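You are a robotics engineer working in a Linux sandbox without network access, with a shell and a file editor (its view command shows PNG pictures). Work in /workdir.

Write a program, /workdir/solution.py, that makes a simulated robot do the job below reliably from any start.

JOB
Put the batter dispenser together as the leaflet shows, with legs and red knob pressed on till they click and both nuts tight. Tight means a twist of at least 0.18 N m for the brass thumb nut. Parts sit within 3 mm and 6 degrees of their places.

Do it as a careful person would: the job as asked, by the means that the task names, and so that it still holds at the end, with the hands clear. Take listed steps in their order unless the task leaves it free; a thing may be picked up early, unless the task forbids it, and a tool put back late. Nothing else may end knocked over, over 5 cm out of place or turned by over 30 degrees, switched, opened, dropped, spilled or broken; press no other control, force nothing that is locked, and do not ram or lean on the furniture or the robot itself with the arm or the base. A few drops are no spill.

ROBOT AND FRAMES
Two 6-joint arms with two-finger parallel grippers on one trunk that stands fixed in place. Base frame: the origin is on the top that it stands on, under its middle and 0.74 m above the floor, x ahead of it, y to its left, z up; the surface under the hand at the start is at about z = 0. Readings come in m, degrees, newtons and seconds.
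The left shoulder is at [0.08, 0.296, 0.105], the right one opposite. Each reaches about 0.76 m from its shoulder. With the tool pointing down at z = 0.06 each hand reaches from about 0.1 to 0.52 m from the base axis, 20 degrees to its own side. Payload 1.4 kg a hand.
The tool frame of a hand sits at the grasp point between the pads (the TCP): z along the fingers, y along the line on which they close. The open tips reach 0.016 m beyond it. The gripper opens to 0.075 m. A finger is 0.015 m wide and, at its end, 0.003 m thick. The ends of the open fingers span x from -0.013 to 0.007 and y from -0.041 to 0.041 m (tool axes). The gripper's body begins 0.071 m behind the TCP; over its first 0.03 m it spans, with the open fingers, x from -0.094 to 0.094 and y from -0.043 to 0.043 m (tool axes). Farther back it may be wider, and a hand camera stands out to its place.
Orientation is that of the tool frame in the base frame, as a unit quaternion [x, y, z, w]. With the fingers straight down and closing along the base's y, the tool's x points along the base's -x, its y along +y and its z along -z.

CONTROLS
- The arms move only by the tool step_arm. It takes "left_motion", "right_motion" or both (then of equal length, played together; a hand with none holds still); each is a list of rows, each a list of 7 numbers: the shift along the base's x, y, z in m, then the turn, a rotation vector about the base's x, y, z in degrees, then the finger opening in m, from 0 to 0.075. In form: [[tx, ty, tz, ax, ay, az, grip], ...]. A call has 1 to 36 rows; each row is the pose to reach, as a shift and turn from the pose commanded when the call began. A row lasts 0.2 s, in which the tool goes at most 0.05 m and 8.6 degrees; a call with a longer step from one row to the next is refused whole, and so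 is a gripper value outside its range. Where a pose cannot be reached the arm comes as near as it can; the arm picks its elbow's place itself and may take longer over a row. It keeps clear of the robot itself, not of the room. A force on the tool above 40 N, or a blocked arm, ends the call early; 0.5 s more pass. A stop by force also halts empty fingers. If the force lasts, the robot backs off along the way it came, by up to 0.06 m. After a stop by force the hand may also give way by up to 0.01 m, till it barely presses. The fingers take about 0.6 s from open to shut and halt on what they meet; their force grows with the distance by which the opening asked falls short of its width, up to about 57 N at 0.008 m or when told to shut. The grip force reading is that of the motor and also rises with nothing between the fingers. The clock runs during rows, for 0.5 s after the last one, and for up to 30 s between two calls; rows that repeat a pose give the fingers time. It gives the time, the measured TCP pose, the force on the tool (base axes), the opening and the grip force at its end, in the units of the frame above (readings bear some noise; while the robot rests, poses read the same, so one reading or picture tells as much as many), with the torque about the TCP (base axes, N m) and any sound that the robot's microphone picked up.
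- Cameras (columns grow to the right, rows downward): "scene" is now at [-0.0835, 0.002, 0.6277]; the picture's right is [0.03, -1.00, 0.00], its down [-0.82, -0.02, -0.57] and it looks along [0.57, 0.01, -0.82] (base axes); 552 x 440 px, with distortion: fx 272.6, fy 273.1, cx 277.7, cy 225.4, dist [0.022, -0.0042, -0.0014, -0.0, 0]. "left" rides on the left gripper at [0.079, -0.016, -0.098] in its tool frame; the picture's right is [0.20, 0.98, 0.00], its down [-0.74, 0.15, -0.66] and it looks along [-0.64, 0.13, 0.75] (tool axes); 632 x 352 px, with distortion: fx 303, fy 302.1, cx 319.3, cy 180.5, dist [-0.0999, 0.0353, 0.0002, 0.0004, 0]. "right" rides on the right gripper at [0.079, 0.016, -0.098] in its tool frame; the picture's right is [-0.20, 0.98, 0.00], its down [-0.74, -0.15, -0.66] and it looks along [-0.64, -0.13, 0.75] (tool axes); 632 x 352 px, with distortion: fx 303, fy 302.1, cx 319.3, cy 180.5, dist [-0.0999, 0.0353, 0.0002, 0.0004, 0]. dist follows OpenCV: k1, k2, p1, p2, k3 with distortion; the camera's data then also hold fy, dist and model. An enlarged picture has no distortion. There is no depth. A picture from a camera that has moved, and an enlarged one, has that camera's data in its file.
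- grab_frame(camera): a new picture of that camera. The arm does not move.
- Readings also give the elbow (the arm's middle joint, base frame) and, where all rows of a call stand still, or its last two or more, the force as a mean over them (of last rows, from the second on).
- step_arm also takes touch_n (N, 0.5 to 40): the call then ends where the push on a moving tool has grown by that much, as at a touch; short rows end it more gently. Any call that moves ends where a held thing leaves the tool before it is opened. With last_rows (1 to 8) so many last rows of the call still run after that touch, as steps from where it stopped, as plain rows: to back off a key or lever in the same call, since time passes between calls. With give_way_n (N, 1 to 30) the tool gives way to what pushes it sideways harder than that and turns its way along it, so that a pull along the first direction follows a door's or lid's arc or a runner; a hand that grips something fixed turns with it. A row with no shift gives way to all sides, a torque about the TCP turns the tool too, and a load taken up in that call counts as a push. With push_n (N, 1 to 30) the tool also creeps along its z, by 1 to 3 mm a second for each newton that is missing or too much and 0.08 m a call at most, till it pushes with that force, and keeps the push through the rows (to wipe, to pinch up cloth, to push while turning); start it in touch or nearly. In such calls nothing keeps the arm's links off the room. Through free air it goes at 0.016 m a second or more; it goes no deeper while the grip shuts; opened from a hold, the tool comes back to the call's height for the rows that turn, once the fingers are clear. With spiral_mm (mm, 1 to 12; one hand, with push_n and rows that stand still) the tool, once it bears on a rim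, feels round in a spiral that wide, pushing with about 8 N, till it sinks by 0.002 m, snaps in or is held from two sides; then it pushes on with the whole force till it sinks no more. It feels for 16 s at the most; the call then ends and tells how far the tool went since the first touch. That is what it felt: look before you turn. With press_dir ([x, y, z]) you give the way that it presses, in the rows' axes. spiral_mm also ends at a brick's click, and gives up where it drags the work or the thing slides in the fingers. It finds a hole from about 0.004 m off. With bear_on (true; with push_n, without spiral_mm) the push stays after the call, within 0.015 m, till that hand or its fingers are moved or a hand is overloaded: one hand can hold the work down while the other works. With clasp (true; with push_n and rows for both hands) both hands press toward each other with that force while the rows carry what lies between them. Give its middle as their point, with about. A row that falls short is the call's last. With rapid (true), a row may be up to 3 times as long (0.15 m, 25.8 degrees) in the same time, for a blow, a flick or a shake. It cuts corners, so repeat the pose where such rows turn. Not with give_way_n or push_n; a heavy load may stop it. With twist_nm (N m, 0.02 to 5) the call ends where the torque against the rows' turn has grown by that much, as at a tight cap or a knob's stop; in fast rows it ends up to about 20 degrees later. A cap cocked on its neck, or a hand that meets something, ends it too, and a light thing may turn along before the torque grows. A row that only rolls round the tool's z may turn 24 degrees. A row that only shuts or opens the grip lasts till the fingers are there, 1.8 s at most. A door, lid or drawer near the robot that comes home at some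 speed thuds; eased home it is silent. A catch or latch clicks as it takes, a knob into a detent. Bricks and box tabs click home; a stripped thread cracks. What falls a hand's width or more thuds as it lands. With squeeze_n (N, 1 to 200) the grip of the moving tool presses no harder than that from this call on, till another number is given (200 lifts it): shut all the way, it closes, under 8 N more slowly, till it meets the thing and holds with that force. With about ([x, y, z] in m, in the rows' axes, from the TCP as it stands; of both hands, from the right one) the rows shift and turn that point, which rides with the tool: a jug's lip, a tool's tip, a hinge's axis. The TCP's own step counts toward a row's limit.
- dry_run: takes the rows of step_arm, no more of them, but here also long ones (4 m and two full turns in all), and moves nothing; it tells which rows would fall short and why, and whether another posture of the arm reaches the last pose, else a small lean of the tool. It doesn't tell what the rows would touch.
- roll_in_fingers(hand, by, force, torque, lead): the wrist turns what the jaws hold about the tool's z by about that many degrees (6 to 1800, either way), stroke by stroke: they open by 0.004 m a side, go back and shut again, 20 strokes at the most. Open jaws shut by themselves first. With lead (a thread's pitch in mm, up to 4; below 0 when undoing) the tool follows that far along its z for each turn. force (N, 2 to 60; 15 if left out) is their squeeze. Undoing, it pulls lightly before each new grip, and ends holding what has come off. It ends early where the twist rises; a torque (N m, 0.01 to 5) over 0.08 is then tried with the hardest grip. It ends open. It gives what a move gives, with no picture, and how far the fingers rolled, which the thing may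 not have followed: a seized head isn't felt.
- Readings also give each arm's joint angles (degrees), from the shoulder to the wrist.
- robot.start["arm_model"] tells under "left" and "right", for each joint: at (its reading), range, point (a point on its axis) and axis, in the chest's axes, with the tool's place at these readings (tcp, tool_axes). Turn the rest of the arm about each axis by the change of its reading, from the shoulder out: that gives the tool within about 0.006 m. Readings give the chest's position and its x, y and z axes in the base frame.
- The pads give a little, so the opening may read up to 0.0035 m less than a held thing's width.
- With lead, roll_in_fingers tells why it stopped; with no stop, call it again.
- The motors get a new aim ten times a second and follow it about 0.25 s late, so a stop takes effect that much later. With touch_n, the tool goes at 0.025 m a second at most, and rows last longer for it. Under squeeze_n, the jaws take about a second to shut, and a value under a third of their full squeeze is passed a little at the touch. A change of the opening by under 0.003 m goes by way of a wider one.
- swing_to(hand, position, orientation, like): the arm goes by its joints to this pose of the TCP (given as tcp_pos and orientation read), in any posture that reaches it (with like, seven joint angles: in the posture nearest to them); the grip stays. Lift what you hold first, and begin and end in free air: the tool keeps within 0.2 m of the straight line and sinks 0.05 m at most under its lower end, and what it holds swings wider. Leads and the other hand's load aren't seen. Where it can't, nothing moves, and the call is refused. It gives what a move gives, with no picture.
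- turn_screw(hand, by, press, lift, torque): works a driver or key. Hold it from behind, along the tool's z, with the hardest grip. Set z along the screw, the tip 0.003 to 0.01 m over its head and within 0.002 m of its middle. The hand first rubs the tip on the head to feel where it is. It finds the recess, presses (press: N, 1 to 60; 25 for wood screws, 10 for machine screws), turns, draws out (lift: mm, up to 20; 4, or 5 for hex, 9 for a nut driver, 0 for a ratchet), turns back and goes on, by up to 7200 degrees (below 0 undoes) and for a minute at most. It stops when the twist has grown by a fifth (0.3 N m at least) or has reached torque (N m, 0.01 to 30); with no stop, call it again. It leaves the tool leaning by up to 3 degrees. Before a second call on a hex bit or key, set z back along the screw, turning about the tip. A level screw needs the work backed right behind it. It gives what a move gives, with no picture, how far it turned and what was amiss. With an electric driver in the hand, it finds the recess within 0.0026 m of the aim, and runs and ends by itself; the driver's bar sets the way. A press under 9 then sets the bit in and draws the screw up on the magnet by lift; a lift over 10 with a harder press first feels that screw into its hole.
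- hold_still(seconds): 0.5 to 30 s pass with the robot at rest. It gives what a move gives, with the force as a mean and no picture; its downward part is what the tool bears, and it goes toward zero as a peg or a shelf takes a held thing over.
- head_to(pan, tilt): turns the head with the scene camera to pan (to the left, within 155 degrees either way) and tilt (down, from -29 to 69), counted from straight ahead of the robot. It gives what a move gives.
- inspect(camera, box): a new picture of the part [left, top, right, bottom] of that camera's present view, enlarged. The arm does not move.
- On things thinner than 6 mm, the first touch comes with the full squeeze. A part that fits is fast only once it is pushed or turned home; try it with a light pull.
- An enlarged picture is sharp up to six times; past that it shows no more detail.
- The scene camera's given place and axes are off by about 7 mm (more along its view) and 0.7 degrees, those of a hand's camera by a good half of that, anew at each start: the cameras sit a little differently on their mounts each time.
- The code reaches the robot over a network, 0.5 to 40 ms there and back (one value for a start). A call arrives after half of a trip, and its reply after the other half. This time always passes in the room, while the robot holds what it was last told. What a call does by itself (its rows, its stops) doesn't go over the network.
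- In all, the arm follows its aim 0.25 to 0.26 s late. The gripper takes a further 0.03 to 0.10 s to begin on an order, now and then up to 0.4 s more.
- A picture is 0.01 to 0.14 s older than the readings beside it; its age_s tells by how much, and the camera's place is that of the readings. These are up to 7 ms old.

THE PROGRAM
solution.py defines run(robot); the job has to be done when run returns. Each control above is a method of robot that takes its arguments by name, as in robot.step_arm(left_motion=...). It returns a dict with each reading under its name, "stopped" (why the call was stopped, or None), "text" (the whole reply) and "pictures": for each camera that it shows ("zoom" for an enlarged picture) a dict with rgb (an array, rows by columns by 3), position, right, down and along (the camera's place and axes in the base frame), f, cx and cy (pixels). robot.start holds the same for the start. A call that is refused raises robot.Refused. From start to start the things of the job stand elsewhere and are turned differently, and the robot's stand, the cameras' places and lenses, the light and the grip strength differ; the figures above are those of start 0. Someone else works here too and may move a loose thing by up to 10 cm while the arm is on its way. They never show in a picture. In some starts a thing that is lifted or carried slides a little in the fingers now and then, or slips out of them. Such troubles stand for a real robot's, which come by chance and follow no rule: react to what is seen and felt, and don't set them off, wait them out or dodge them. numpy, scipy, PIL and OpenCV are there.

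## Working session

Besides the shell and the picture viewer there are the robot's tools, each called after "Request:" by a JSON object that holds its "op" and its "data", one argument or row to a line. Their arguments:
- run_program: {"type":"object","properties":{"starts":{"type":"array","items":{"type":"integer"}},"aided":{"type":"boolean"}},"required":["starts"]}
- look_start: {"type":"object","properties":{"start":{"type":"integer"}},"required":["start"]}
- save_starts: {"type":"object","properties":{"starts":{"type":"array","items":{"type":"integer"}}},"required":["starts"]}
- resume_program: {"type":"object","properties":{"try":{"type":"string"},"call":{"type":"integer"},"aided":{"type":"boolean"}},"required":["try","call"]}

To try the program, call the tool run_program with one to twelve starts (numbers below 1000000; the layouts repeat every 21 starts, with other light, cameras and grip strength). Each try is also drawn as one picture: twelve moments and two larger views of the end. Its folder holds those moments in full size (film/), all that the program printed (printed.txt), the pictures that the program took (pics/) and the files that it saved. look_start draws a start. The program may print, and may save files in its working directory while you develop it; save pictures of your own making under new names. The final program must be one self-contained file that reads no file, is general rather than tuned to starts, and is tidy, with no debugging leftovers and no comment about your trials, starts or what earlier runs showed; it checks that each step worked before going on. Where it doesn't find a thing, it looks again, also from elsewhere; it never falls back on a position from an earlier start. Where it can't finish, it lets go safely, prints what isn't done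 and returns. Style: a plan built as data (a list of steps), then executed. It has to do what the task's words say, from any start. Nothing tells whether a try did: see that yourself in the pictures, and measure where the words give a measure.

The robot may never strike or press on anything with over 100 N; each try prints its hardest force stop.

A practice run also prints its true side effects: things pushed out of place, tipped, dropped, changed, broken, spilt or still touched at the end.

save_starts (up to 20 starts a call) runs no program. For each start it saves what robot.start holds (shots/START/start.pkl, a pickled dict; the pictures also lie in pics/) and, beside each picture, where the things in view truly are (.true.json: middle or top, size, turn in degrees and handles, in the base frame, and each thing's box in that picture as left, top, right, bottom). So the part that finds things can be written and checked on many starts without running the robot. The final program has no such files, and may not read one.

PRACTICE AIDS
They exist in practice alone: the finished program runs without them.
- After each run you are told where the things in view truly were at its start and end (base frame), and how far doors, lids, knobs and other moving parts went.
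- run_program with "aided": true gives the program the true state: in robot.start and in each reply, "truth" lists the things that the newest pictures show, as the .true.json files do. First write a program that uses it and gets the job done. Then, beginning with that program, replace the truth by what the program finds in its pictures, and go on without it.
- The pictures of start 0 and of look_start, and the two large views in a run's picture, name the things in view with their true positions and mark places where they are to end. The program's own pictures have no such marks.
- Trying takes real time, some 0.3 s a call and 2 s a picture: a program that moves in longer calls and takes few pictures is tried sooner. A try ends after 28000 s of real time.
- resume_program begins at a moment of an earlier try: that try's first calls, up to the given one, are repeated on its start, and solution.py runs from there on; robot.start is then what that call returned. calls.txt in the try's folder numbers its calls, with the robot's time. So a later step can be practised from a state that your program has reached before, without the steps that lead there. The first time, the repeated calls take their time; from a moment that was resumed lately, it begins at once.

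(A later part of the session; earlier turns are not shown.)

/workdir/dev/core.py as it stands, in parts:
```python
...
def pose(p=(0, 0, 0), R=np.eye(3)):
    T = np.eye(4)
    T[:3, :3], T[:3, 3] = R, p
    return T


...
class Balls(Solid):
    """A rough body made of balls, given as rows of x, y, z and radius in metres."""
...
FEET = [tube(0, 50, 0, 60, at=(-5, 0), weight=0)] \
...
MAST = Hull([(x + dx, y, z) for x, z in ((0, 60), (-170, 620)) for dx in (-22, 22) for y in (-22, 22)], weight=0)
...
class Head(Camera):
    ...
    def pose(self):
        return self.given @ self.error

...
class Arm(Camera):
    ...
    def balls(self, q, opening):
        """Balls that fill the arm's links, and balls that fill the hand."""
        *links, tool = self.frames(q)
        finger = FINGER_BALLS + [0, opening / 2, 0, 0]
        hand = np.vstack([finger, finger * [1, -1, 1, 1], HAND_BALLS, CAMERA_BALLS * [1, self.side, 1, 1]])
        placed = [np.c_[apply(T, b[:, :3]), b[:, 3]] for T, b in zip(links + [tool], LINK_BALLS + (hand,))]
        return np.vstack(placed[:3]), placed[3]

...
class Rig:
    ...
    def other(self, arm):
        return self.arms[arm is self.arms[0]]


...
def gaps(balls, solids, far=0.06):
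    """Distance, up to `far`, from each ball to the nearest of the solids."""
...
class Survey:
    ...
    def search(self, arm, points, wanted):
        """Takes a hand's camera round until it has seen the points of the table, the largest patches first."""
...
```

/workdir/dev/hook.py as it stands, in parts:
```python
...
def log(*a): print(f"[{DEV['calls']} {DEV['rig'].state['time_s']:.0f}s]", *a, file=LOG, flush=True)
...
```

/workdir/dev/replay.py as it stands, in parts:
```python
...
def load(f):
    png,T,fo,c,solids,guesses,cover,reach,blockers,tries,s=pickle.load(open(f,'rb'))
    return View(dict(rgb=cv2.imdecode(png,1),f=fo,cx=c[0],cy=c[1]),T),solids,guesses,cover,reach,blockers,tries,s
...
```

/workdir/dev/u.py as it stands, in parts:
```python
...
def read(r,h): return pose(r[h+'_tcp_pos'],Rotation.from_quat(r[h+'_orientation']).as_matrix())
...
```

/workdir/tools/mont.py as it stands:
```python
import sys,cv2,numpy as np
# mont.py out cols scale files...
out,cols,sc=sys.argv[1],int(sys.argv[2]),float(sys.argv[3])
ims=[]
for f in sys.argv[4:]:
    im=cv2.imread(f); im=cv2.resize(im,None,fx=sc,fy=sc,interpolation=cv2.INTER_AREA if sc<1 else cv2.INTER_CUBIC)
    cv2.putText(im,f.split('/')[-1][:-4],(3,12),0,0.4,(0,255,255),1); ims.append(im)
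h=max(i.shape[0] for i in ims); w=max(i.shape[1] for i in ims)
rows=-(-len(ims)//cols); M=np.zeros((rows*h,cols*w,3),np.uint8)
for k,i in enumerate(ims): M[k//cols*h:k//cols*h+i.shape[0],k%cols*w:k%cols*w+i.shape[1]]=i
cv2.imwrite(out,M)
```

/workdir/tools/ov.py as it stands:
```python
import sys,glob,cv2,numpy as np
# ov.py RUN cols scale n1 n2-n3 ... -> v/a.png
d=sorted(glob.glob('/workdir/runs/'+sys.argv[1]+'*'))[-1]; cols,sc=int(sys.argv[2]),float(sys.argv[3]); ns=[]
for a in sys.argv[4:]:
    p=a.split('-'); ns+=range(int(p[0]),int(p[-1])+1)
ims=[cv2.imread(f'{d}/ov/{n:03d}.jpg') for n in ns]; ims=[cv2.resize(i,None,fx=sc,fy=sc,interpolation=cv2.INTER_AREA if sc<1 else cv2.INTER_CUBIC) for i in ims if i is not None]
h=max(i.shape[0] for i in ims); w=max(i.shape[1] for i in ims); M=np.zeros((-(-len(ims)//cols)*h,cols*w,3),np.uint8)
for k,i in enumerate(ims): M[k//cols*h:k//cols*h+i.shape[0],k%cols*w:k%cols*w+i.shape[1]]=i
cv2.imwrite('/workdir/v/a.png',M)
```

Request:
{"op": "run_program", "data": {
  "starts": [92,93,94,95,96,98,99,100,101,102,103,104],
  "aided": true
}}

```text
start 92: the program ran to its end; ended at 1478 s after 818 calls; force stops 0; side effects: none; picture: runs/039_start92/film.png
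truly, at the start (base frame, m): dispenser base middle [0.331, 0.138, 0.012], turned -100.0 degrees; drip cup middle [0.377, 0.538, 0.018], turned 27.0 degrees; carrier ring middle [0.161, 0.465, 0.014], turned 64.0 degrees; batter funnel middle [0.43, -0.143, 0.07], turned -89.0 degrees; valve plunger middle [0.401, 0.295, 0.078], turned -88.0 degrees; guide bar middle [0.121, -0.086, 0.005], turned 60.0 degrees; dispenser leg middle [0.395, 0.439, 0.075], turned -88.0 degrees; dispenser leg middle [0.397, 0.391, 0.075], turned -88.0 degrees; dispenser leg middle [0.399, 0.343, 0.075], turned -88.0 degrees; brass thumb nut middle [0.322, -0.196, 0.007], turned 115.0 degrees; brass thumb nut middle [0.252, -0.077, 0.007], turned 50.0 degrees; red plunger knob middle [0.107, 0.143, 0.013], turned -6.0 degrees; funnel rest middle [0.429, -0.099, 0.038], turned -79.0 degrees; drying block middle [0.398, 0.367, 0.011], turned -88.0 degrees; dispenser leaflet middle [0.552, 0.44, 0.133], turned -92.0 degrees
truly, at the end (base frame, m): dispenser base middle [0.331, 0.138, 0.012], turned -100.0 degrees; drip cup middle [0.321, 0.138, 0.028], turned -54.0 degrees; carrier ring middle [0.33, 0.137, 0.144], turned -100.0 degrees; batter funnel middle [0.314, 0.097, 0.137], turned -100.0 degrees; valve plunger middle [0.322, 0.141, 0.146], turned -89.0 degrees; guide bar middle [0.321, 0.14, 0.187], turned 170.0 degrees; dispenser leg middle [0.281, 0.082, 0.077], turned -60.0 degrees; dispenser leg middle [0.303, 0.207, 0.077], turned -39.0 degrees; brass thumb nut middle [0.261, 0.151, 0.199], turned 112.0 degrees; brass thumb nut middle [0.381, 0.13, 0.199], turned 6.0 degrees; red plunger knob middle [0.322, 0.141, 0.223], turned -47.0 degrees
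DONE

start 93: the program ran to its end; ended at 1643 s after 924 calls; force stops 0; side effects: none; picture: runs/039_start93/film.png
truly, at the start (base frame, m): dispenser base middle [0.196, -0.023, 0.012], turned 95.0 degrees; drip cup middle [0.233, 0.399, 0.018], turned 50.0 degrees; carrier ring middle [0.223, 0.232, 0.014], turned 68.0 degrees; batter funnel middle [0.549, -0.277, 0.07], turned -127.0 degrees; valve plunger middle [0.473, 0.153, 0.078], turned -82.0 degrees; guide bar middle [0.33, -0.254, 0.005], turned -74.0 degrees; dispenser leg middle [0.453, 0.296, 0.075], turned -82.0 degrees; dispenser leg middle [0.459, 0.248, 0.075], turned -82.0 degrees; dispenser leg middle [0.466, 0.2, 0.075], turned -82.0 degrees; brass thumb nut middle [0.346, -0.079, 0.007], turned -3.0 degrees; red plunger knob middle [0.326, 0.028, 0.013], turned 38.0 degrees; drying block middle [0.463, 0.224, 0.011], turned -82.0 degrees; funnel rest middle [0.576, -0.242, 0.038], turned -117.0 degrees; dispenser leaflet middle [0.623, 0.29, 0.133], turned -88.0 degrees
truly, at the end (base frame, m): dispenser base middle [0.196, -0.023, 0.012], turned 96.0 degrees; drip cup middle [0.206, -0.023, 0.028], turned -64.0 degrees; carrier ring middle [0.197, -0.022, 0.144], turned 95.0 degrees; batter funnel middle [0.202, 0.022, 0.137], turned 96.0 degrees; valve plunger middle [0.207, -0.022, 0.146], turned -96.0 degrees; guide bar middle [0.207, -0.022, 0.187], turned 6.0 degrees; dispenser leg middle [0.242, -0.082, 0.077], turned -144.0 degrees; dispenser leg middle [0.137, -0.029, 0.077], turned -154.0 degrees; dispenser leg middle [0.23, 0.044, 0.077], turned -124.0 degrees; brass thumb nut middle [0.146, -0.028, 0.199], turned 0.0 degrees; brass thumb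 nut middle [0.268, -0.016, 0.199], turned 10.0 degrees; red plunger knob middle [0.207, -0.022, 0.223], turned 82.0 degrees
11 the nut has not come down on the bar
DONE

start 94: the program ran to its end; ended at 2171 s after 1198 calls; force stops 0; side effects: none; picture: runs/039_start94/film.png
truly, at the start (base frame, m): dispenser base middle [0.409, 0.003, 0.012], turned -98.0 degrees; drip cup middle [0.306, 0.415, 0.018], turned -106.0 degrees; carrier ring middle [0.187, 0.146, 0.014], turned 159.0 degrees; batter funnel middle [0.428, -0.29, 0.07], turned -118.0 degrees; valve plunger middle [0.426, 0.191, 0.078], turned -89.0 degrees; guide bar middle [0.169, -0.161, 0.005], turned 13.0 degrees; dispenser leg middle [0.423, 0.335, 0.075], turned -89.0 degrees; dispenser leg middle [0.424, 0.287, 0.075], turned -89.0 degrees; dispenser leg middle [0.425, 0.239, 0.075], turned -89.0 degrees; brass thumb nut middle [0.242, -0.361, 0.007], turned -72.0 degrees; brass thumb nut middle [0.354, -0.131, 0.007], turned -127.0 degrees; red plunger knob middle [0.269, -0.013, 0.013], turned -102.0 degrees; funnel rest middle [0.449, -0.252, 0.038], turned -105.0 degrees; drying block middle [0.425, 0.263, 0.011], turned -89.0 degrees; dispenser leaflet middle [0.577, 0.349, 0.133], turned -88.0 degrees
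truly, at the end (base frame, m): dispenser base middle [0.409, 0.004, 0.012], turned -98.0 degrees; drip cup middle [0.399, 0.004, 0.028], turned -167.0 degrees; carrier ring middle [0.408, 0.003, 0.144], turned -98.0 degrees; batter funnel middle [0.394, -0.038, 0.137], turned -99.0 degrees; valve plunger middle [0.4, 0.006, 0.146], turned -74.0 degrees; guide bar middle [0.4, 0.006, 0.187], turned -9.0 degrees; dispenser leg middle [0.468, -0.005, 0.077], turned -99.0 degrees; dispenser leg middle [0.36, -0.054, 0.077], turned -99.0 degrees; dispenser leg middle [0.379, 0.072, 0.077], turned -98.0 degrees; brass thumb nut middle [0.461, -0.003, 0.199], turned -59.0 degrees; brass thumb nut middle [0.34, 0.015, 0.199], turned 174.0 degrees; red plunger knob middle [0.269, -0.013, 0.013], turned -102.0 degrees
12 stopped in row 11 (right hand): the held thing left the tool; the comm
12 the nut has not stayed in its place
12 can't find the nut
12 can't find the nut
12 can't find the nut
12 can't find the nut
FAILED 12

start 95: the program ran to its end; ended at 1471 s after 820 calls; force stops 0; side effects: none; picture: runs/039_start95/film.png
truly, at the start (base frame, m): dispenser base middle [0.369, 0.0, 0.012], turned 4.0 degrees; drip cup middle [0.29, 0.368, 0.018], turned 42.0 degrees; carrier ring middle [0.223, 0.183, 0.014], turned 8.0 degrees; batter funnel middle [0.555, -0.276, 0.07], turned -97.0 degrees; valve plunger middle [0.448, 0.19, 0.078], turned -96.0 degrees; guide bar middle [0.431, -0.225, 0.005], turned -98.0 degrees; dispenser leg middle [0.465, 0.333, 0.075], turned -96.0 degrees; dispenser leg middle [0.459, 0.285, 0.075], turned -96.0 degrees; dispenser leg middle [0.454, 0.238, 0.075], turned -96.0 degrees; brass thumb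 nut middle [0.232, -0.234, 0.007], turned 107.0 degrees; red plunger knob middle [0.317, -0.281, 0.013], turned -118.0 degrees; drying block middle [0.457, 0.262, 0.011], turned -96.0 degrees; funnel rest middle [0.56, -0.232, 0.038], turned -87.0 degrees; dispenser leaflet middle [0.622, 0.338, 0.133], turned -91.0 degrees
truly, at the end (base frame, m): dispenser base middle [0.369, 0.0, 0.012], turned 4.0 degrees; drip cup middle [0.368, -0.01, 0.028], turned -24.0 degrees; carrier ring middle [0.37, -0.001, 0.144], turned 3.0 degrees; batter funnel middle [0.415, -0.007, 0.137], turned 4.0 degrees; valve plunger middle [0.371, -0.01, 0.146], turned -97.0 degrees; guide bar middle [0.371, -0.01, 0.187], turned -86.0 degrees; dispenser leg middle [0.434, -0.035, 0.077], turned -127.0 degrees; dispenser leg middle [0.308, -0.044, 0.077], turned -136.0 degrees; dispenser leg middle [0.365, 0.06, 0.077], turned -106.0 degrees; brass thumb nut middle [0.375, -0.071, 0.199], turned 157.0 degrees; brass thumb nut middle [0.367, 0.051, 0.199], turned -157.0 degrees; red plunger knob middle [0.371, -0.01, 0.223], turned -24.0 degrees
DONE

start 96: the program ran to its end; ended at 1494 s after 832 calls; force stops 0; side effects: none; picture: runs/039_start96/film.png
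truly, at the start (base frame, m): dispenser base middle [0.209, 0.048, 0.012], turned -52.0 degrees; drip cup middle [0.259, 0.507, 0.018], turned 36.0 degrees; carrier ring middle [0.226, 0.299, 0.014], turned 25.0 degrees; batter funnel middle [0.3, -0.255, 0.07], turned -94.0 degrees; valve plunger middle [0.389, 0.227, 0.078], turned -85.0 degrees; guide bar middle [0.442, 0.013, 0.005], turned 27.0 degrees; dispenser leg middle [0.372, 0.37, 0.075], turned -83.0 degrees; dispenser leg middle [0.378, 0.322, 0.075], turned -83.0 degrees; dispenser leg middle [0.383, 0.274, 0.075], turned -83.0 degrees; brass thumb nut middle [0.381, -0.079, 0.007], turned -162.0 degrees; brass thumb nut middle [0.464, -0.176, 0.007], turned -104.0 degrees; red plunger knob middle [0.126, -0.145, 0.013], turned 23.0 degrees; drying block middle [0.381, 0.298, 0.011], turned -83.0 degrees; funnel rest middle [0.303, -0.211, 0.038], turned -84.0 degrees; dispenser leaflet middle [0.558, 0.403, 0.133], turned -92.0 degrees
truly, at the end (base frame, m): dispenser base middle [0.209, 0.048, 0.012], turned -52.0 degrees; drip cup middle [0.202, 0.041, 0.028], turned -67.0 degrees; carrier ring middle [0.209, 0.046, 0.144], turned -52.0 degrees; batter funnel middle [0.229, 0.006, 0.137], turned -52.0 degrees; valve plunger middle [0.202, 0.04, 0.146], turned -116.0 degrees; guide bar middle [0.202, 0.04, 0.187], turned 38.0 degrees; dispenser leg middle [0.216, -0.027, 0.077], turned -174.0 degrees; dispenser leg middle [0.256, 0.084, 0.077], turned -41.0 degrees; dispenser leg middle [0.139, 0.074, 0.077], turned -153.0 degrees; brass thumb nut middle [0.25, 0.078, 0.198], turned -131.0 degrees; funnel rest middle [0.294, -0.213, 0.038], turned -85.0 degrees
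14 left hand out of reach, approached as far as the arm can
14 left hand out of reach, approached as far as the arm can
14 left hand out of reach, approached as far as the arm can
14 left hand out of reach, approached as far as the arm can
14 left hand out of reach, approached as far as the arm can
14 left hand out of reach, approached as far as the arm can
FAILED 14

start 98: the program ran to its end; ended at 1566 s after 902 calls; force stops 0; side effects: none; picture: runs/039_start98/film.png
truly, at the start (base frame, m): dispenser base middle [0.27, 0.109, 0.012], turned -1.0 degrees; carrier ring middle [0.3, 0.321, 0.014], turned -18.0 degrees; batter funnel middle [0.453, -0.216, 0.07], turned -99.0 degrees; valve plunger middle [0.471, 0.261, 0.078], turned -79.0 degrees; guide bar middle [0.287, -0.177, 0.005], turned -44.0 degrees; dispenser leg middle [0.445, 0.403, 0.075], turned -79.0 degrees; dispenser leg middle [0.454, 0.356, 0.075], turned -79.0 degrees; dispenser leg middle [0.462, 0.309, 0.075], turned -79.0 degrees; brass thumb nut middle [0.142, -0.12, 0.007], turned 76.0 degrees; brass thumb nut middle [0.367, -0.027, 0.007], turned 10.0 degrees; red plunger knob middle [0.474, 0.073, 0.013], turned -11.0 degrees; funnel rest middle [0.459, -0.172, 0.038], turned -89.0 degrees; drying block middle [0.458, 0.332, 0.011], turned -79.0 degrees; dispenser leaflet middle [0.632, 0.382, 0.133], turned -90.0 degrees
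truly, at the end (base frame, m): dispenser base middle [0.27, 0.109, 0.012], turned -1.0 degrees; drip cup middle [0.271, 0.098, 0.028], turned -92.0 degrees; carrier ring middle [0.272, 0.108, 0.144], turned -1.0 degrees; batter funnel middle [0.316, 0.098, 0.137], turned -2.0 degrees; valve plunger middle [0.272, 0.1, 0.146], turned -79.0 degrees; guide bar middle [0.272, 0.1, 0.187], turned 88.0 degrees; dispenser leg middle [0.206, 0.071, 0.077], turned -51.0 degrees; dispenser leg middle [0.272, 0.169, 0.077], turned -101.0 degrees; brass thumb nut middle [0.27, 0.039, 0.199], turned 98.0 degrees; brass thumb nut middle [0.274, 0.161, 0.199], turned -66.0 degrees; red plunger knob middle [0.272, 0.1, 0.223], turned -53.0 degrees
DONE

start 99: the program ran to its end; ended at 1618 s after 921 calls; force stops 0; side effects: none; picture: runs/039_start99/film.png
truly, at the start (base frame, m): dispenser base middle [0.376, -0.112, 0.012], turned 125.0 degrees; drip cup middle [0.214, 0.354, 0.018], turned 165.0 degrees; carrier ring middle [0.25, 0.156, 0.014], turned 102.0 degrees; batter funnel middle [0.497, -0.409, 0.07], turned -130.0 degrees; valve plunger middle [0.409, 0.141, 0.078], turned -116.0 degrees; guide bar middle [0.276, -0.361, 0.005], turned 172.0 degrees; dispenser leg middle [0.472, 0.271, 0.075], turned -116.0 degrees; dispenser leg middle [0.451, 0.228, 0.075], turned -116.0 degrees; dispenser leg middle [0.43, 0.185, 0.075], turned -116.0 degrees; brass thumb nut middle [0.197, -0.269, 0.007], turned 166.0 degrees; red plunger knob middle [0.551, -0.179, 0.013], turned -107.0 degrees; drying block middle [0.441, 0.206, 0.011], turned -116.0 degrees; funnel rest middle [0.525, -0.375, 0.038], turned -120.0 degrees; dispenser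 leaflet middle [0.629, 0.2, 0.133], turned -90.0 degrees
truly, at the end (base frame, m): dispenser base middle [0.376, -0.112, 0.012], turned 125.0 degrees; drip cup middle [0.385, -0.106, 0.028], turned 50.0 degrees; carrier ring middle [0.376, -0.111, 0.144], turned 125.0 degrees; batter funnel middle [0.359, -0.072, 0.137], turned 126.0 degrees; valve plunger middle [0.385, -0.108, 0.146], turned -156.0 degrees; guide bar middle [0.384, -0.108, 0.187], turned -144.0 degrees; dispenser leg middle [0.445, -0.142, 0.077], turned -104.0 degrees; dispenser leg middle [0.327, -0.147, 0.077], turned -155.0 degrees; dispenser leg middle [0.372, -0.038, 0.077], turned -136.0 degrees; brass thumb nut middle [0.336, -0.144, 0.199], turned -101.0 degrees; brass thumb nut middle [0.435, -0.072, 0.199], turned -163.0 degrees; red plunger knob middle [0.385, -0.108, 0.223], turned -130.0 degrees
DONE

start 100: the program ran to its end; ended at 1511 s after 862 calls; force stops 0; side effects: none; picture: runs/039_start100/film.png
truly, at the start (base frame, m): dispenser base middle [0.272, 0.068, 0.012], turned 4.0 degrees; drip cup middle [0.344, 0.543, 0.018], turned -35.0 degrees; carrier ring middle [0.246, 0.305, 0.014], turned -60.0 degrees; batter funnel middle [0.421, -0.244, 0.07], turned -90.0 degrees; valve plunger middle [0.433, 0.221, 0.078], turned -88.0 degrees; guide bar middle [0.361, -0.078, 0.005], turned 167.0 degrees; dispenser leg middle [0.428, 0.365, 0.075], turned -88.0 degrees; dispenser leg middle [0.43, 0.317, 0.075], turned -88.0 degrees; dispenser leg middle [0.431, 0.269, 0.075], turned -88.0 degrees; brass thumb nut middle [0.26, -0.158, 0.007], turned -146.0 degrees; brass thumb nut middle [0.281, -0.413, 0.007], turned 140.0 degrees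; red plunger knob middle [0.501, -0.012, 0.013], turned 92.0 degrees; drying block middle [0.431, 0.293, 0.011], turned -88.0 degrees; funnel rest middle [0.421, -0.199, 0.038], turned -80.0 degrees; dispenser leaflet middle [0.579, 0.35, 0.133], turned -90.0 degrees
truly, at the end (base frame, m): dispenser base middle [0.272, 0.068, 0.012], turned 4.0 degrees; drip cup middle [0.274, 0.059, 0.028], turned -122.0 degrees; carrier ring middle [0.274, 0.067, 0.144], turned 5.0 degrees; batter funnel middle [0.319, 0.062, 0.137], turned 4.0 degrees; valve plunger middle [0.275, 0.059, 0.146], turned -97.0 degrees; guide bar middle [0.274, 0.059, 0.187], turned -85.0 degrees; dispenser leg middle [0.339, 0.033, 0.077], turned -146.0 degrees; dispenser leg middle [0.212, 0.024, 0.077], turned -156.0 degrees; dispenser leg middle [0.268, 0.128, 0.077], turned -114.0 degrees; brass thumb nut middle [0.27, 0.12, 0.199], turned 169.0 degrees; brass thumb nut middle [0.279, -0.002, 0.199], turned 141.0 degrees; red plunger knob middle [0.275, 0.059, 0.223], turned 106.0 degrees
DONE

start 101: the program ran to its end; ended at 1617 s after 911 calls; force stops 0; side effects: none; picture: runs/039_start101/film.png
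truly, at the start (base frame, m): dispenser base middle [0.282, -0.149, 0.012], turned 154.0 degrees; drip cup middle [0.362, 0.112, 0.018], turned 13.0 degrees; carrier ring middle [0.185, 0.087, 0.014], turned -23.0 degrees; batter funnel middle [0.515, -0.481, 0.07], turned -76.0 degrees; valve plunger middle [0.442, 0.037, 0.078], turned -90.0 degrees; guide bar middle [0.325, -0.391, 0.005], turned -11.0 degrees; dispenser leg middle [0.443, 0.181, 0.075], turned -90.0 degrees; dispenser leg middle [0.442, 0.133, 0.075], turned -90.0 degrees; dispenser leg middle [0.442, 0.085, 0.075], turned -90.0 degrees; red plunger knob middle [0.271, -0.655, 0.013], turned 80.0 degrees; funnel rest middle [0.504, -0.438, 0.038], turned -66.0 degrees; drying block middle [0.442, 0.109, 0.011], turned -90.0 degrees; dispenser leaflet middle [0.605, 0.046, 0.133], turned -92.0 degrees
truly, at the end (base frame, m): dispenser base middle [0.282, -0.149, 0.012], turned 154.0 degrees; drip cup middle [0.285, -0.141, 0.028], turned -72.0 degrees; carrier ring middle [0.281, -0.148, 0.144], turned 155.0 degrees; batter funnel middle [0.244, -0.121, 0.137], turned 155.0 degrees; valve plunger middle [0.285, -0.139, 0.146], turned -58.0 degrees; guide bar middle [0.284, -0.14, 0.187], turned 65.0 degrees; dispenser leg middle [0.256, -0.203, 0.077], turned -105.0 degrees; dispenser leg middle [0.356, -0.141, 0.077], turned -135.0 degrees; dispenser leg middle [0.242, -0.086, 0.077], turned -125.0 degrees; brass thumb nut middle [0.259, -0.195, 0.199], turned -126.0 degrees; brass thumb nut middle [0.31, -0.084, 0.199], turned 79.0 degrees; red plunger knob middle [0.285, -0.139, 0.223], turned -124.0 degrees
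7 right hand out of reach, approached as far as the arm can
DONE

start 102: the program ran to its end; ended at 1569 s after 889 calls; force stops 0; side effects: none; picture: runs/039_start102/film.png
truly, at the start (base frame, m): dispenser base middle [0.423, 0.135, 0.012], turned -97.0 degrees; drip cup middle [0.283, 0.203, 0.018], turned -167.0 degrees; carrier ring middle [0.271, 0.355, 0.014], turned 0.0 degrees; batter funnel middle [0.44, -0.161, 0.07], turned -89.0 degrees; valve plunger middle [0.408, 0.36, 0.078], turned -110.0 degrees; guide bar middle [0.172, 0.114, 0.005], turned 131.0 degrees; dispenser leg middle [0.458, 0.495, 0.075], turned -110.0 degrees; dispenser leg middle [0.441, 0.45, 0.075], turned -110.0 degrees; dispenser leg middle [0.425, 0.405, 0.075], turned -110.0 degrees; brass thumb nut middle [0.152, -0.011, 0.007], turned 161.0 degrees; brass thumb nut middle [0.613, 0.045, 0.007], turned 24.0 degrees; red plunger knob middle [0.284, -0.048, 0.013], turned 74.0 degrees; funnel rest middle [0.44, -0.116, 0.038], turned -79.0 degrees; drying block middle [0.433, 0.427, 0.011], turned -110.0 degrees; dispenser leaflet middle [0.63, 0.442, 0.133], turned -90.0 degrees
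truly, at the end (base frame, m): dispenser base middle [0.423, 0.135, 0.012], turned -97.0 degrees; drip cup middle [0.414, 0.135, 0.028], turned -173.0 degrees; carrier ring middle [0.423, 0.134, 0.144], turned -96.0 degrees; batter funnel middle [0.409, 0.091, 0.137], turned -96.0 degrees; valve plunger middle [0.414, 0.135, 0.146], turned -116.0 degrees; guide bar middle [0.414, 0.136, 0.187], turned 174.0 degrees; dispenser leg middle [0.483, 0.128, 0.077], turned -146.0 degrees; dispenser leg middle [0.377, 0.077, 0.077], turned -77.0 degrees; dispenser leg middle [0.391, 0.203, 0.077], turned -47.0 degrees; brass thumb nut middle [0.353, 0.142, 0.199], turned -127.0 degrees; brass thumb nut middle [0.474, 0.129, 0.199], turned -57.0 degrees; red plunger knob middle [0.414, 0.135, 0.223], turned 127.0 degrees
9 left hand out of reach, approached as far as the arm can
DONE

start 103: the program ran to its end; ended at 1649 s after 902 calls; force stops 0; side effects: none; picture: runs/039_start103/film.png
truly, at the start (base frame, m): dispenser base middle [0.388, 0.137, 0.012], turned 177.0 degrees; drip cup middle [0.228, 0.366, 0.018], turned -147.0 degrees; carrier ring middle [0.143, 0.141, 0.014], turned 90.0 degrees; batter funnel middle [0.455, -0.188, 0.07], turned -74.0 degrees; valve plunger middle [0.424, 0.326, 0.078], turned -80.0 degrees; guide bar middle [0.546, 0.128, 0.005], turned 73.0 degrees; dispenser leg middle [0.4, 0.468, 0.075], turned -80.0 degrees; dispenser leg middle [0.408, 0.421, 0.075], turned -80.0 degrees; dispenser leg middle [0.416, 0.373, 0.075], turned -80.0 degrees; brass thumb nut middle [0.053, -0.116, 0.007], turned 167.0 degrees; brass thumb nut middle [0.189, -0.129, 0.007], turned -117.0 degrees; red plunger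 knob middle [0.117, -0.149, 0.013], turned 161.0 degrees; funnel rest middle [0.442, -0.146, 0.038], turned -64.0 degrees; drying block middle [0.412, 0.397, 0.011], turned -80.0 degrees; dispenser leaflet middle [0.616, 0.446, 0.133], turned -92.0 degrees
truly, at the end (base frame, m): dispenser base middle [0.388, 0.137, 0.012], turned 177.0 degrees; drip cup middle [0.389, 0.146, 0.028], turned 141.0 degrees; carrier ring middle [0.387, 0.138, 0.144], turned 178.0 degrees; batter funnel middle [0.343, 0.148, 0.137], turned 179.0 degrees; valve plunger middle [0.388, 0.148, 0.146], turned -75.0 degrees; guide bar middle [0.388, 0.148, 0.187], turned 89.0 degrees; dispenser leg middle [0.453, 0.174, 0.077], turned -53.0 degrees; dispenser leg middle [0.386, 0.077, 0.077], turned -113.0 degrees; dispenser leg middle [0.327, 0.179, 0.077], turned -131.0 degrees; brass thumb nut middle [0.386, 0.087, 0.199], turned -99.0 degrees; brass thumb nut middle [0.388, 0.209, 0.199], turned -30.0 degrees; red plunger knob middle [0.388, 0.148, 0.223], turned -101.0 degrees
DONE

start 104: the program ran to its end; ended at 1707 s after 955 calls; force stops 0; side effects: none; picture: runs/039_start104/film.png
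truly, at the start (base frame, m): dispenser base middle [0.298, 0.247, 0.012], turned -86.0 degrees; drip cup middle [0.23, 0.627, 0.018], turned -133.0 degrees; carrier ring middle [0.067, 0.452, 0.014], turned 77.0 degrees; batter funnel middle [0.44, -0.009, 0.07], turned -119.0 degrees; valve plunger middle [0.427, 0.479, 0.078], turned -65.0 degrees; guide bar middle [0.18, 0.035, 0.005], turned -80.0 degrees; dispenser leg middle [0.366, 0.61, 0.075], turned -65.0 degrees; dispenser leg middle [0.387, 0.566, 0.075], turned -65.0 degrees; dispenser leg middle [0.407, 0.523, 0.075], turned -65.0 degrees; brass thumb nut middle [0.085, -0.106, 0.007], turned 97.0 degrees; brass thumb nut middle [0.241, -0.075, 0.007], turned -40.0 degrees; red plunger knob middle [0.16, -0.145, 0.013], turned 18.0 degrees; drying block middle [0.397, 0.544, 0.011], turned -65.0 degrees; funnel rest middle [0.462, 0.029, 0.038], turned -109.0 degrees; dispenser leaflet middle [0.579, 0.55, 0.133], turned -90.0 degrees
truly, at the end (base frame, m): dispenser base middle [0.298, 0.247, 0.012], turned -86.0 degrees; drip cup middle [0.289, 0.245, 0.028], turned 152.0 degrees; carrier ring middle [0.298, 0.247, 0.144], turned -85.0 degrees; batter funnel middle [0.292, 0.203, 0.137], turned -86.0 degrees; valve plunger middle [0.289, 0.247, 0.146], turned -74.0 degrees; guide bar middle [0.29, 0.248, 0.187], turned 5.0 degrees; dispenser leg middle [0.358, 0.252, 0.077], turned -116.0 degrees; dispenser leg middle [0.263, 0.181, 0.077], turned -136.0 degrees; dispenser leg middle [0.254, 0.307, 0.077], turned -76.0 degrees; brass thumb nut middle [0.228, 0.243, 0.199], turned -162.0 degrees; brass thumb nut middle [0.35, 0.253, 0.199], turned 18.0 degrees; red plunger knob middle [0.289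, 0.247, 0.223], turned 83.0 degrees
6 the ring is not seen in the hand
DONE
```

```bash
cd /workdir && cat tools/lg.py && grep -n "STEP 1[0-9]\|SETBACK\|HOLD nut\|HOLD knob\|SWING\|MISS" runs/039_start96/log.txt | cut -c1-200 | tail -30; python3 tools/lg.py 039_start96 "STEP 14" "checkpoint fail" | cut -c1-220 | head -60
```

```text
import sys,glob,re
# lg.py RUN [from] [to] [mode] : compact log; mode s = summary (scores inline, only last moves), f = full
d=sorted(glob.glob('/workdir/runs/'+sys.argv[1]+'*'))[-1]; L=open(d+'/log.txt').read().split('\n'); a=sys.argv[2:]+['']*3
i=next((k for k,l in enumerate(L) if a[0] and re.search(a[0],l)),0); j=next((k for k,l in enumerate(L) if k>i and a[1] and re.search(a[1],l)),len(L)); L=[re.sub(' +',' ',l) for l in L[i:j+1]]
if a[2]=='f': print('\n'.join(l[:170] for l in L)); sys.exit()
row=[]
for k,l in enumerate(L):
    m=re.match(r'\[.*?\] see (\d+) (\w)\w* (\w+) ([\d.]+) \d+ \((\S+) (\S+) (\S+)',l)
    if m:
        off=sum(float(x)**2 for x in m.groups()[4:])**.5
        row.append((m[1]+':' if not row else '')+f"{m[2]}{m[4][1:]}/{off:.0f}"); continue
    if ' mv ' in l and k+2<len(L) and ' mv ' in L[k+1] and ' mv ' in L[k+2] and ' mv ' in L[min(k+3,len(L)-1)]: continue
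    if ' mv ' in l and k+1<len(L) and ' see ' in L[k+1] and 'placed' not in ' '.join(L[k:k+8]): continue
    if 'checkpoint' in l: continue
    print((' '.join(row)+' | ' if row else '')+re.sub(r' M\(.*?\)','',l)[:150]); row=[]
if row: print(' '.join(row))
390:[396 655s] STEP 10 set nut 1 on its stud
391:[397 655s] HOLD nut 1.12 left 28 [270, 340] (393 -82 0)
436:[441 729s] STEP 11 tighten nut 1
437:[442 729s] SWING left 96.0 40
505:[599 1052s] STEP 12 set nut 2 on its stud
506:[600 1052s] HOLD nut 1.10 right 34 [70, 120] (475 -179 0)
542:[635 1110s] STEP 13 tighten nut 2
543:[636 1110s] SWING left 96.0 45
613:[798 1445s] STEP 14 press on the knob
614:[799 1445s] HOLD knob 1.08 left 28 [200, 50] (136 -148 0)
619:[809 1470s] SETBACK left hand out of reach, approached as far as the arm can
621:[810 1470s] HOLD knob 0.93 left 28 [270, 50] (137 -153 0)
627:[823 1486s] SETBACK left hand out of reach, approached as far as the arm can
629:[824 1486s] HOLD knob 0.87 right 34 [20, 180] (138 -153 0)
631:[825 1488s] SETBACK left hand out of reach, approached as far as the arm can
633:[826 1488s] HOLD knob 0.87 right 34 [20, 180] (138 -153 0)
635:[827 1490s] SETBACK left hand out of reach, approached as far as the arm can
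637:[828 1490s] HOLD knob 0.87 right 34 [20, 180] (138 -153 0)
639:[829 1492s] SETBACK left hand out of reach, approached as far as the arm can
641:[830 1492s] HOLD knob 0.87 right 34 [20, 180] (138 -153 0)
643:[831 1494s] SETBACK left hand out of reach, approached as far as the arm can
647:[832 1494s] SETBACK left hand out of reach, approached as far as the arm can
[798 1445s] STEP 14 press on the knob
[799 1445s] HOLD knob 1.08 left 28 [200, 50] (136 -148 0)
355:l.75/6 l.77/1 l.77/3 | [809 1470s] reply step_arm None {'left hand out of reach, approached as far as the arm can': "row 3 (row 3: the arm would meet the robot's body; short
[809 1470s] SETBACK left hand out of reach, approached as far as the arm can
[810 1470s] HOLD knob 0.93 left 28 [270, 50] (137 -153 0)
358:l.75/5 l.76/1 l.77/3 l.77/0 | [823 1486s] reply step_arm None {'left hand out of reach, approached as far as the arm can': "row 1 (row 1: the arm would meet the robot's body; short
[823 1486s] SETBACK left hand out of reach, approached as far as the arm can
[824 1486s] HOLD knob 0.87 right 34 [20, 180] (138 -153 0)
[825 1488s] reply step_arm None {'left hand out of reach, approached as far as the arm can': "row 1 (row 1: the arm would meet the robot's body; short
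[825 1488s] SETBACK left hand out of reach, approached as far as the arm can
[826 1488s] HOLD knob 0.87 right 34 [20, 180] (138 -153 0)
[827 1490s] reply step_arm None {'left hand out of reach, approached as far as the arm can': "row 1 (row 1: the arm would meet the robot's body; short
[827 1490s] SETBACK left hand out of reach, approached as far as the arm can
[828 1490s] HOLD knob 0.87 right 34 [20, 180] (138 -153 0)
[829 1492s] reply step_arm None {'left hand out of reach, approached as far as the arm can': "row 1 (row 1: the arm would meet the robot's body; short
[829 1492s] SETBACK left hand out of reach, approached as far as the arm can
[830 1492s] HOLD knob 0.87 right 34 [20, 180] (138 -153 0)
[831 1494s] reply step_arm None {'left hand out of reach, approached as far as the arm can': "row 1 (row 1: the arm would meet the robot's body; short
[831 1494s] SETBACK left hand out of reach, approached as far as the arm can
```

```bash
cd /workdir && python3 tools/lg.py 039_start94 "STEP 12" "checkpoint fail" | cut -c1-200 | head -120
```

```text
[634 1106s] STEP 12 set nut 2 on its stud
[635 1106s] HOLD nut 1.05 right 40 [280, 130] (254 -359 0)
304:r.65/7 r.65/2 r.67/1 r.66/1 | [651 1140s] picked F(-0.1 -0.4 -1.9) a-r(4.0 2.7 2.2) w24.4 off (-0.2 0.0 -0.3 -0.0 -0.1 0.0)
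[653 1144s] reply step_arm stopped in row 11 (right hand): the held thing left the tool; the commanded pose is now the measured one {'stopped in row 1
[653 1144s] SETBACK stopped in row 11 (right hand): the held thing left the tool; the commanded pose is now the measured one
308:s.49/4 | [655 1144s] HOLD nut 0.79 right 45 [50, 170] (385 -313 0)
309:r.46/6 r.38/1 r.45/0 r.45/1 | [673 1170s] picked F(1.5 -1.0 -2.4) a-r(2.6 -0.8 3.7) w24.4 off (1.0 0.0 0.4 -0.0 0.2 0.0)
313:l.52/1 r.54/4 s.57/2 l.51/1 r.40/0 s.57/0 | [679 1180s] measured True (-1.2 -4.1 27.3 -1.6 0.0 -0.2) slid (-0.7 -0.1 0.3 -0.0 0.8 0.0) local (-3.0 -0.9 0.3 -0.5 0.2 -0.1)
[680 1187s] mv 4 (-0.7 1.2 24.5 -0.5 0.7 -0.1) F(0.4 -0.6 -1.0) a-r(0.0 -2.0 1.9) w24.4
[681 1188s] mv 5 (0.2 2.4 15.8 0.0 -0.0 -0.1) F(9.4 3.7 5.6) a-r(-0.1 -4.4 3.7) w24.4
319:l.54/1 r.54/2 s.57/2 l.51/0 r.38/0 s.48/0 | [685 1190s] measured True (-0.0 0.5 11.2 -0.1 0.4 0.4) slid (-0.1 0.0 0.2 -0.0 0.2 0.0) local (-4.1 0.4 -0.5 -0.5 0.5 0.2)
[687 1198s] mv 3 (-0.8 0.1 8.8 0.3 -0.3 -0.1) F(2.1 0.3 -0.1) a-r(0.7 -4.1 2.5) w24.4
[688 1200s] mv 5 (-0.3 0.3 3.2 0.8 -0.8 -0.0) F(-2.6 0.2 -1.2) a-r(0.5 -4.2 -1.0) w24.4
[689 1204s] mv 16 (-1.3 0.0 2.0 0.8 -0.7 0.0) F(0.4 0.7 0.4) a-r(1.4 -3.9 0.2) w24.4
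[689 1204s] entered True -3.7
[690 1205s] mv 3 (-1.1 0.2 -0.9 0.7 -0.5 0.0) F(1.6 1.4 1.2) a-r(1.2 -4.2 0.1) w24.4
325:l.57/0 r.58/2 s.59/2 l.46/0 r.39/0 s.41/0 | [694 1206s] measured True (0.0 -0.1 -0.6 0.7 -0.5 0.3) slid (0.1 -0.0 -0.2 -0.0 -0.0 0.0) local (-2.8 -1.2 -0.4 -0.4 0.4 0.2)
331:l.50/0 r.53/2 s.56/2 l.38/7 r.35/6 s.18/2 | [699 1215s] placed None
[699 1215s] SETBACK the nut has not stayed in its place
337:r.20/4 r.25/11 r.25/9 l.27/18 l.27/14 l.20/8 l.28/14 | [818 1467s] SETBACK can't find the nut
344:r.36/1 r.35/11 r.39/1 r.36/12 r.41/12 r.39/15 l.26/10 l.26/14 l.26/19 l.35/17 l.34/18 l.28/9 | [943 1695s] SETBACK can't find the nut
356:r.35/8 r.35/8 r.36/13 r.37/15 r.39/10 r.38/1 l.27/16 l.32/23 l.19/12 l.17/1 l.37/13 l.29/8 | [1068 1925s] SETBACK can't find the nut
368:r.35/8 r.40/21 r.36/5 r.37/9 r.38/18 r.38/6 l.32/21 l.27/15 l.30/23 l.32/21 l.28/10 | [1198 2171s] SETBACK can't find the nut
```

```bash
cd /workdir && python3 tools/ov.py 039_start94 3 0.66 308 309 312 317 323 329 334 335 336
```

```text
(no output)
```

View /workdir/v/a.png

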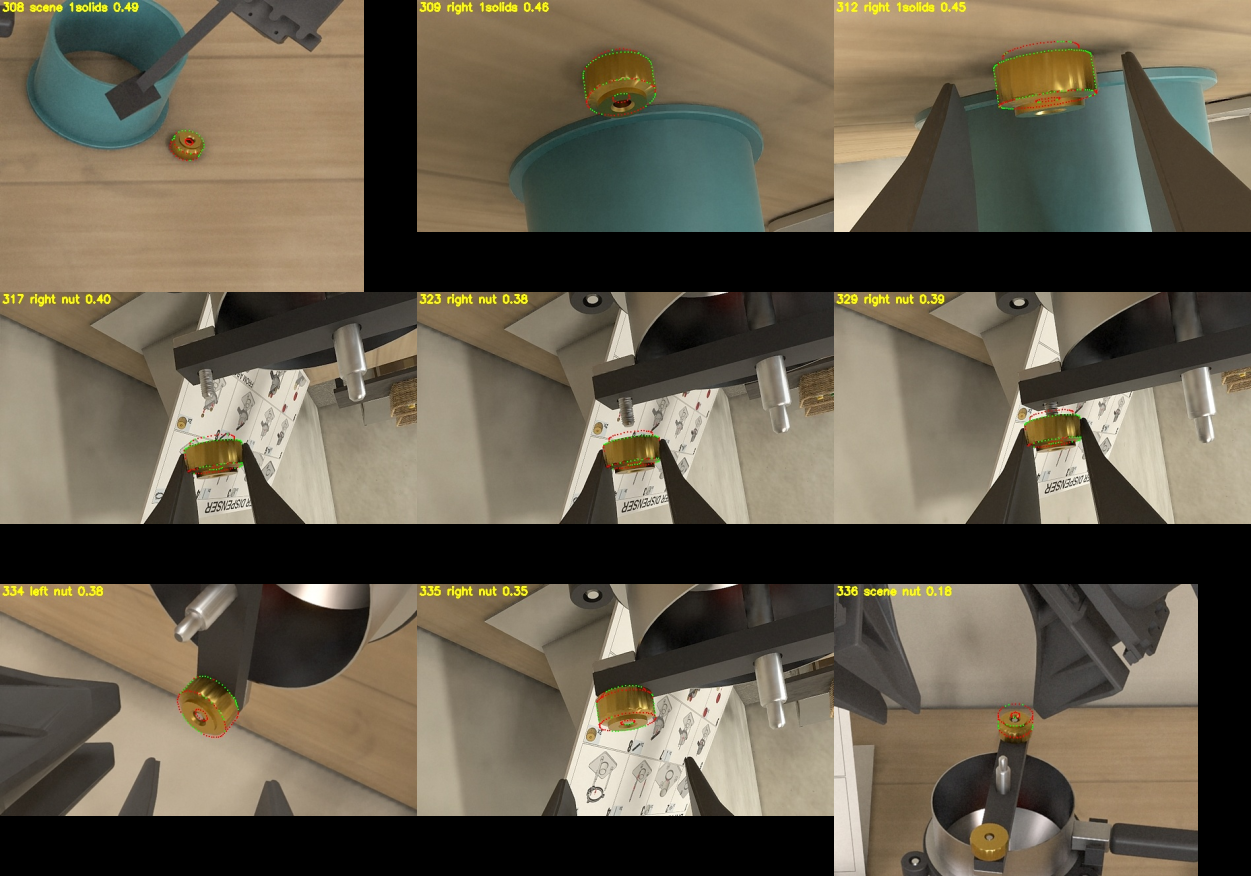

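```bash
cd /workdir && grep -h "out of reach, appr" runs/039_start96/log.txt | grep reply | cut -c1-420 | head -4; grep -h "out of reach, appr" runs/039_start10[12]/log.txt | grep reply | cut -c1-520;  grep -n "^8\(0[5-9]\|1[0-9]\|2[0-6]\) " runs/039_start96/calls.txt | cut -c1-200; python3 tools/ov.py 039_start96 2 0.8 355 357 358 361; ls runs/039_start96/ runs/039_start96/film
```

```text
[809 1470s]    reply step_arm None {'left hand out of reach, approached as far as the arm can': "row 3 (row 3: the arm would meet the robot's body; short by 0.005 m and 0.0 degrees)"}
[823 1486s]    reply step_arm None {'left hand out of reach, approached as far as the arm can': "row 1 (row 1: the arm would meet the robot's body; short by 0.003 m and 0.0 degrees)"}
[825 1488s]    reply step_arm None {'left hand out of reach, approached as far as the arm can': "row 1 (row 1: the arm would meet the robot's body; short by 0.015 m and 2.0 degrees)"}
[827 1490s]    reply step_arm None {'left hand out of reach, approached as far as the arm can': "row 1 (row 1: the arm would meet the robot's body; short by 0.016 m and 2.0 degrees)"}
[312 521s]    reply step_arm None {'right hand out of reach, approached as far as the arm can': 'row 28 (row 28: joint 4 at its end (1 is at the shoulder); short by 0.013 m and 5.0 degrees)'}
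[363 586s]    reply step_arm None {'left hand out of reach, approached as far as the arm can': "row 4 (row 4: the arm would meet the robot's body; short by 0.005 m and 0.0 degrees)"}
805:805 1465.4 s inspect
806:806 1467.2 s step_arm
807:807 1468.5 s step_arm
808:808 1468.6 s inspect
809:809 1470.0 s step_arm
810:810 1470.0 s inspect
811:811 1476.4 s step_arm
812:812 1476.4 s inspect
813:813 1476.7 s inspect
814:814 1478.6 s step_arm
815:815 1478.6 s inspect
816:816 1480.2 s step_arm
817:817 1481.5 s step_arm
818:818 1481.6 s inspect
819:819 1483.1 s step_arm
820:820 1484.2 s step_arm
821:821 1484.2 s inspect
822:822 1485.5 s step_arm
823:823 1486.2 s step_arm
824:824 1486.2 s inspect
825:825 1488.1 s step_arm
826:826 1488.1 s inspect
runs/039_start96/:
calls.txt
fail.pkl
film
film.png
log.txt
ov
pics
printed.txt
s0.pkl
s1.pkl
s10.pkl
s11.pkl
s12.pkl
s13.pkl
s2.pkl
s3.pkl
s4.pkl
s5.pkl
s6.pkl
s7.pkl
s8.pkl
s9.pkl
solution.py
truth.pkl
x809.pkl
x823.pkl
x825.pkl
x827.pkl
x829.pkl
x831.pkl

runs/039_start96/film:
00_0s.png
01_58s.png
02_97s.png
03_160s.png
04_225s.png
05_364s.png
06_508s.png
07_742s.png
08_868s.png
09_1078s.png
10_1261s.png
11_1494s.png
```

```bash
cd /workdir && python3 tools/mont.py v/b.png 2 1 runs/039_start96/film/11_1494s.png runs/039_start96/ov/361.jpg 2>&1 | tail -1; cat > dev/t96.py <<'EOF'
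from u import *
import core,glob
from core import *
def info(run,x):
    job,_,_=pickle.load(open(f'/workdir/runs/{run}/{x}.pkl','rb'))
    for a in job.rig.arms:
        q=a.q(); links,hand=a.balls(q,a.opening); o=job.rig.other(a)
        ob=np.vstack(o.balls(o.q(),o.opening))
        def g(b,s): 
            v=gaps(b,s,0.2); return f'{v.min()*1e3:.0f}@{v.argmin()}'
        print(run,x,a.name,q.round(0),(a.read[:3,3]*1e3).round(0),'hand-feet',[g(hand,[s]) for s in FEET[:3]+[MAST]],'links',[g(links[2:],[s]) for s in FEET[:3]+[MAST]],'other',g(hand,[Balls(ob)]),g(links,[Balls(ob)]))
for d in sorted(glob.glob('/workdir/runs/03[1-9]_start*')):
    try: L=open(d+'/log.txt').read().splitlines()
    except: continue
    for l in L:
        if 'reply' in l and "robot's body" in l:
            n=l[1:].split()[0]; 
            import re,os
            c=[f for f in glob.glob(d+'/x*.pkl') if int(n)<=int(os.path.basename(f)[1:-4])<=int(n)+0]
            side=re.search(r"'(left|right) hand",l)[1]
            if c:
                job,_,_=pickle.load(open(c[0],'rb')); a=job.rig.arms[side=='right']
                q=a.q(); err=a.error; 
                tb=job.table; o=job.rig.other(a)
                def g(b,s): 
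                    v=gaps(b,s,0.2); return f'{v.min()*1e3:.0f}@{v.argmin()}'
                links,hand=a.balls(q,a.opening); ob=np.vstack(o.balls(o.q(),o.opening))
                a.error=np.zeros(9); a.local=pose(); l0,h0=a.balls(q,a.opening)
                print(d[-11:],n,side,q.round(0),(a.read[:3,3]*1e3).round(0),'hand',[g(hand,[s]) for s in FEET[:3]+[MAST]],'read',[g(h0,[s]) for s in FEET[:3]+[MAST]],'links',g(links[2:],FEET+[MAST]),'other',g(hand,[Balls(ob)]),g(links,[Balls(ob)]))
            else: print(d[-11:],n,'nopkl')
EOF
cd dev && python3 t96.py
```

```text
031_start18 457 nopkl
033_start70 106 nopkl
033_start73 122 nopkl
038_start45 648 right [-19. -26. 140.  72.   8. -38.] [ 131. -378.   67.] hand ['200@0', '200@0', '17@19', '200@0'] read ['200@0', '200@0', '20@19', '200@0'] links 60@0 other 200@0 200@0
038_start81 338 left [-60. -26. 150.  24.  -7. -10.] [186. 110.  26.] hand ['111@49', '52@76', '200@0', '104@49'] read ['119@49', '45@76', '200@0', '107@49'] links 64@0 other 200@0 200@0
39_start102 363 left [-60. -25. 150.  24.  -7. -10.] [187. 110.  25.] hand ['111@49', '42@76', '200@0', '97@49'] read ['119@49', '46@76', '200@0', '108@49'] links 64@0 other 200@0 200@0
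039_start96 809 left [-79.  37.  75.  56.  29.  78.] [ 103. -170.   44.] hand ['116@57', '200@0', '57@29', '92@57'] read ['106@53', '200@0', '37@29', '87@49'] links 74@0 other 67@29 95@13
039_start96 823 left [-85.  24.  99.  22.   5.   3.] [  92. -168.   45.] hand ['64@76', '200@0', '57@59', '78@63'] read ['29@76', '200@0', '44@59', '43@76'] links 69@0 other 66@59 86@13
039_start96 825 left [-85.  24.  99.  22.   5.   3.] [  92. -168.   45.] hand ['64@76', '200@0', '57@59', '78@63'] read ['29@76', '200@0', '44@59', '43@76'] links 69@0 other 66@59 88@13
039_start96 827 left [-85.  24.  99.  22.   5.   3.] [  92. -169.   45.] hand ['64@76', '200@0', '57@59', '78@63'] read ['29@76', '200@0', '44@59', '43@76'] links 69@0 other 66@59 88@13
039_start96 829 left [-85.  24.  99.  22.   5.   3.] [  92. -169.   45.] hand ['64@76', '200@0', '57@59', '78@63'] read ['29@76', '200@0', '44@59', '43@76'] links 69@0 other 66@59 88@13
039_start96 831 left [-85.  24.  99.  22.   4.   3.] [  92. -169.   45.] hand ['64@76', '200@0', '57@59', '78@63'] read ['29@76', '200@0', '44@59', '43@76'] links 69@0 other 65@59 87@13
039_start96 832 nopkl
```

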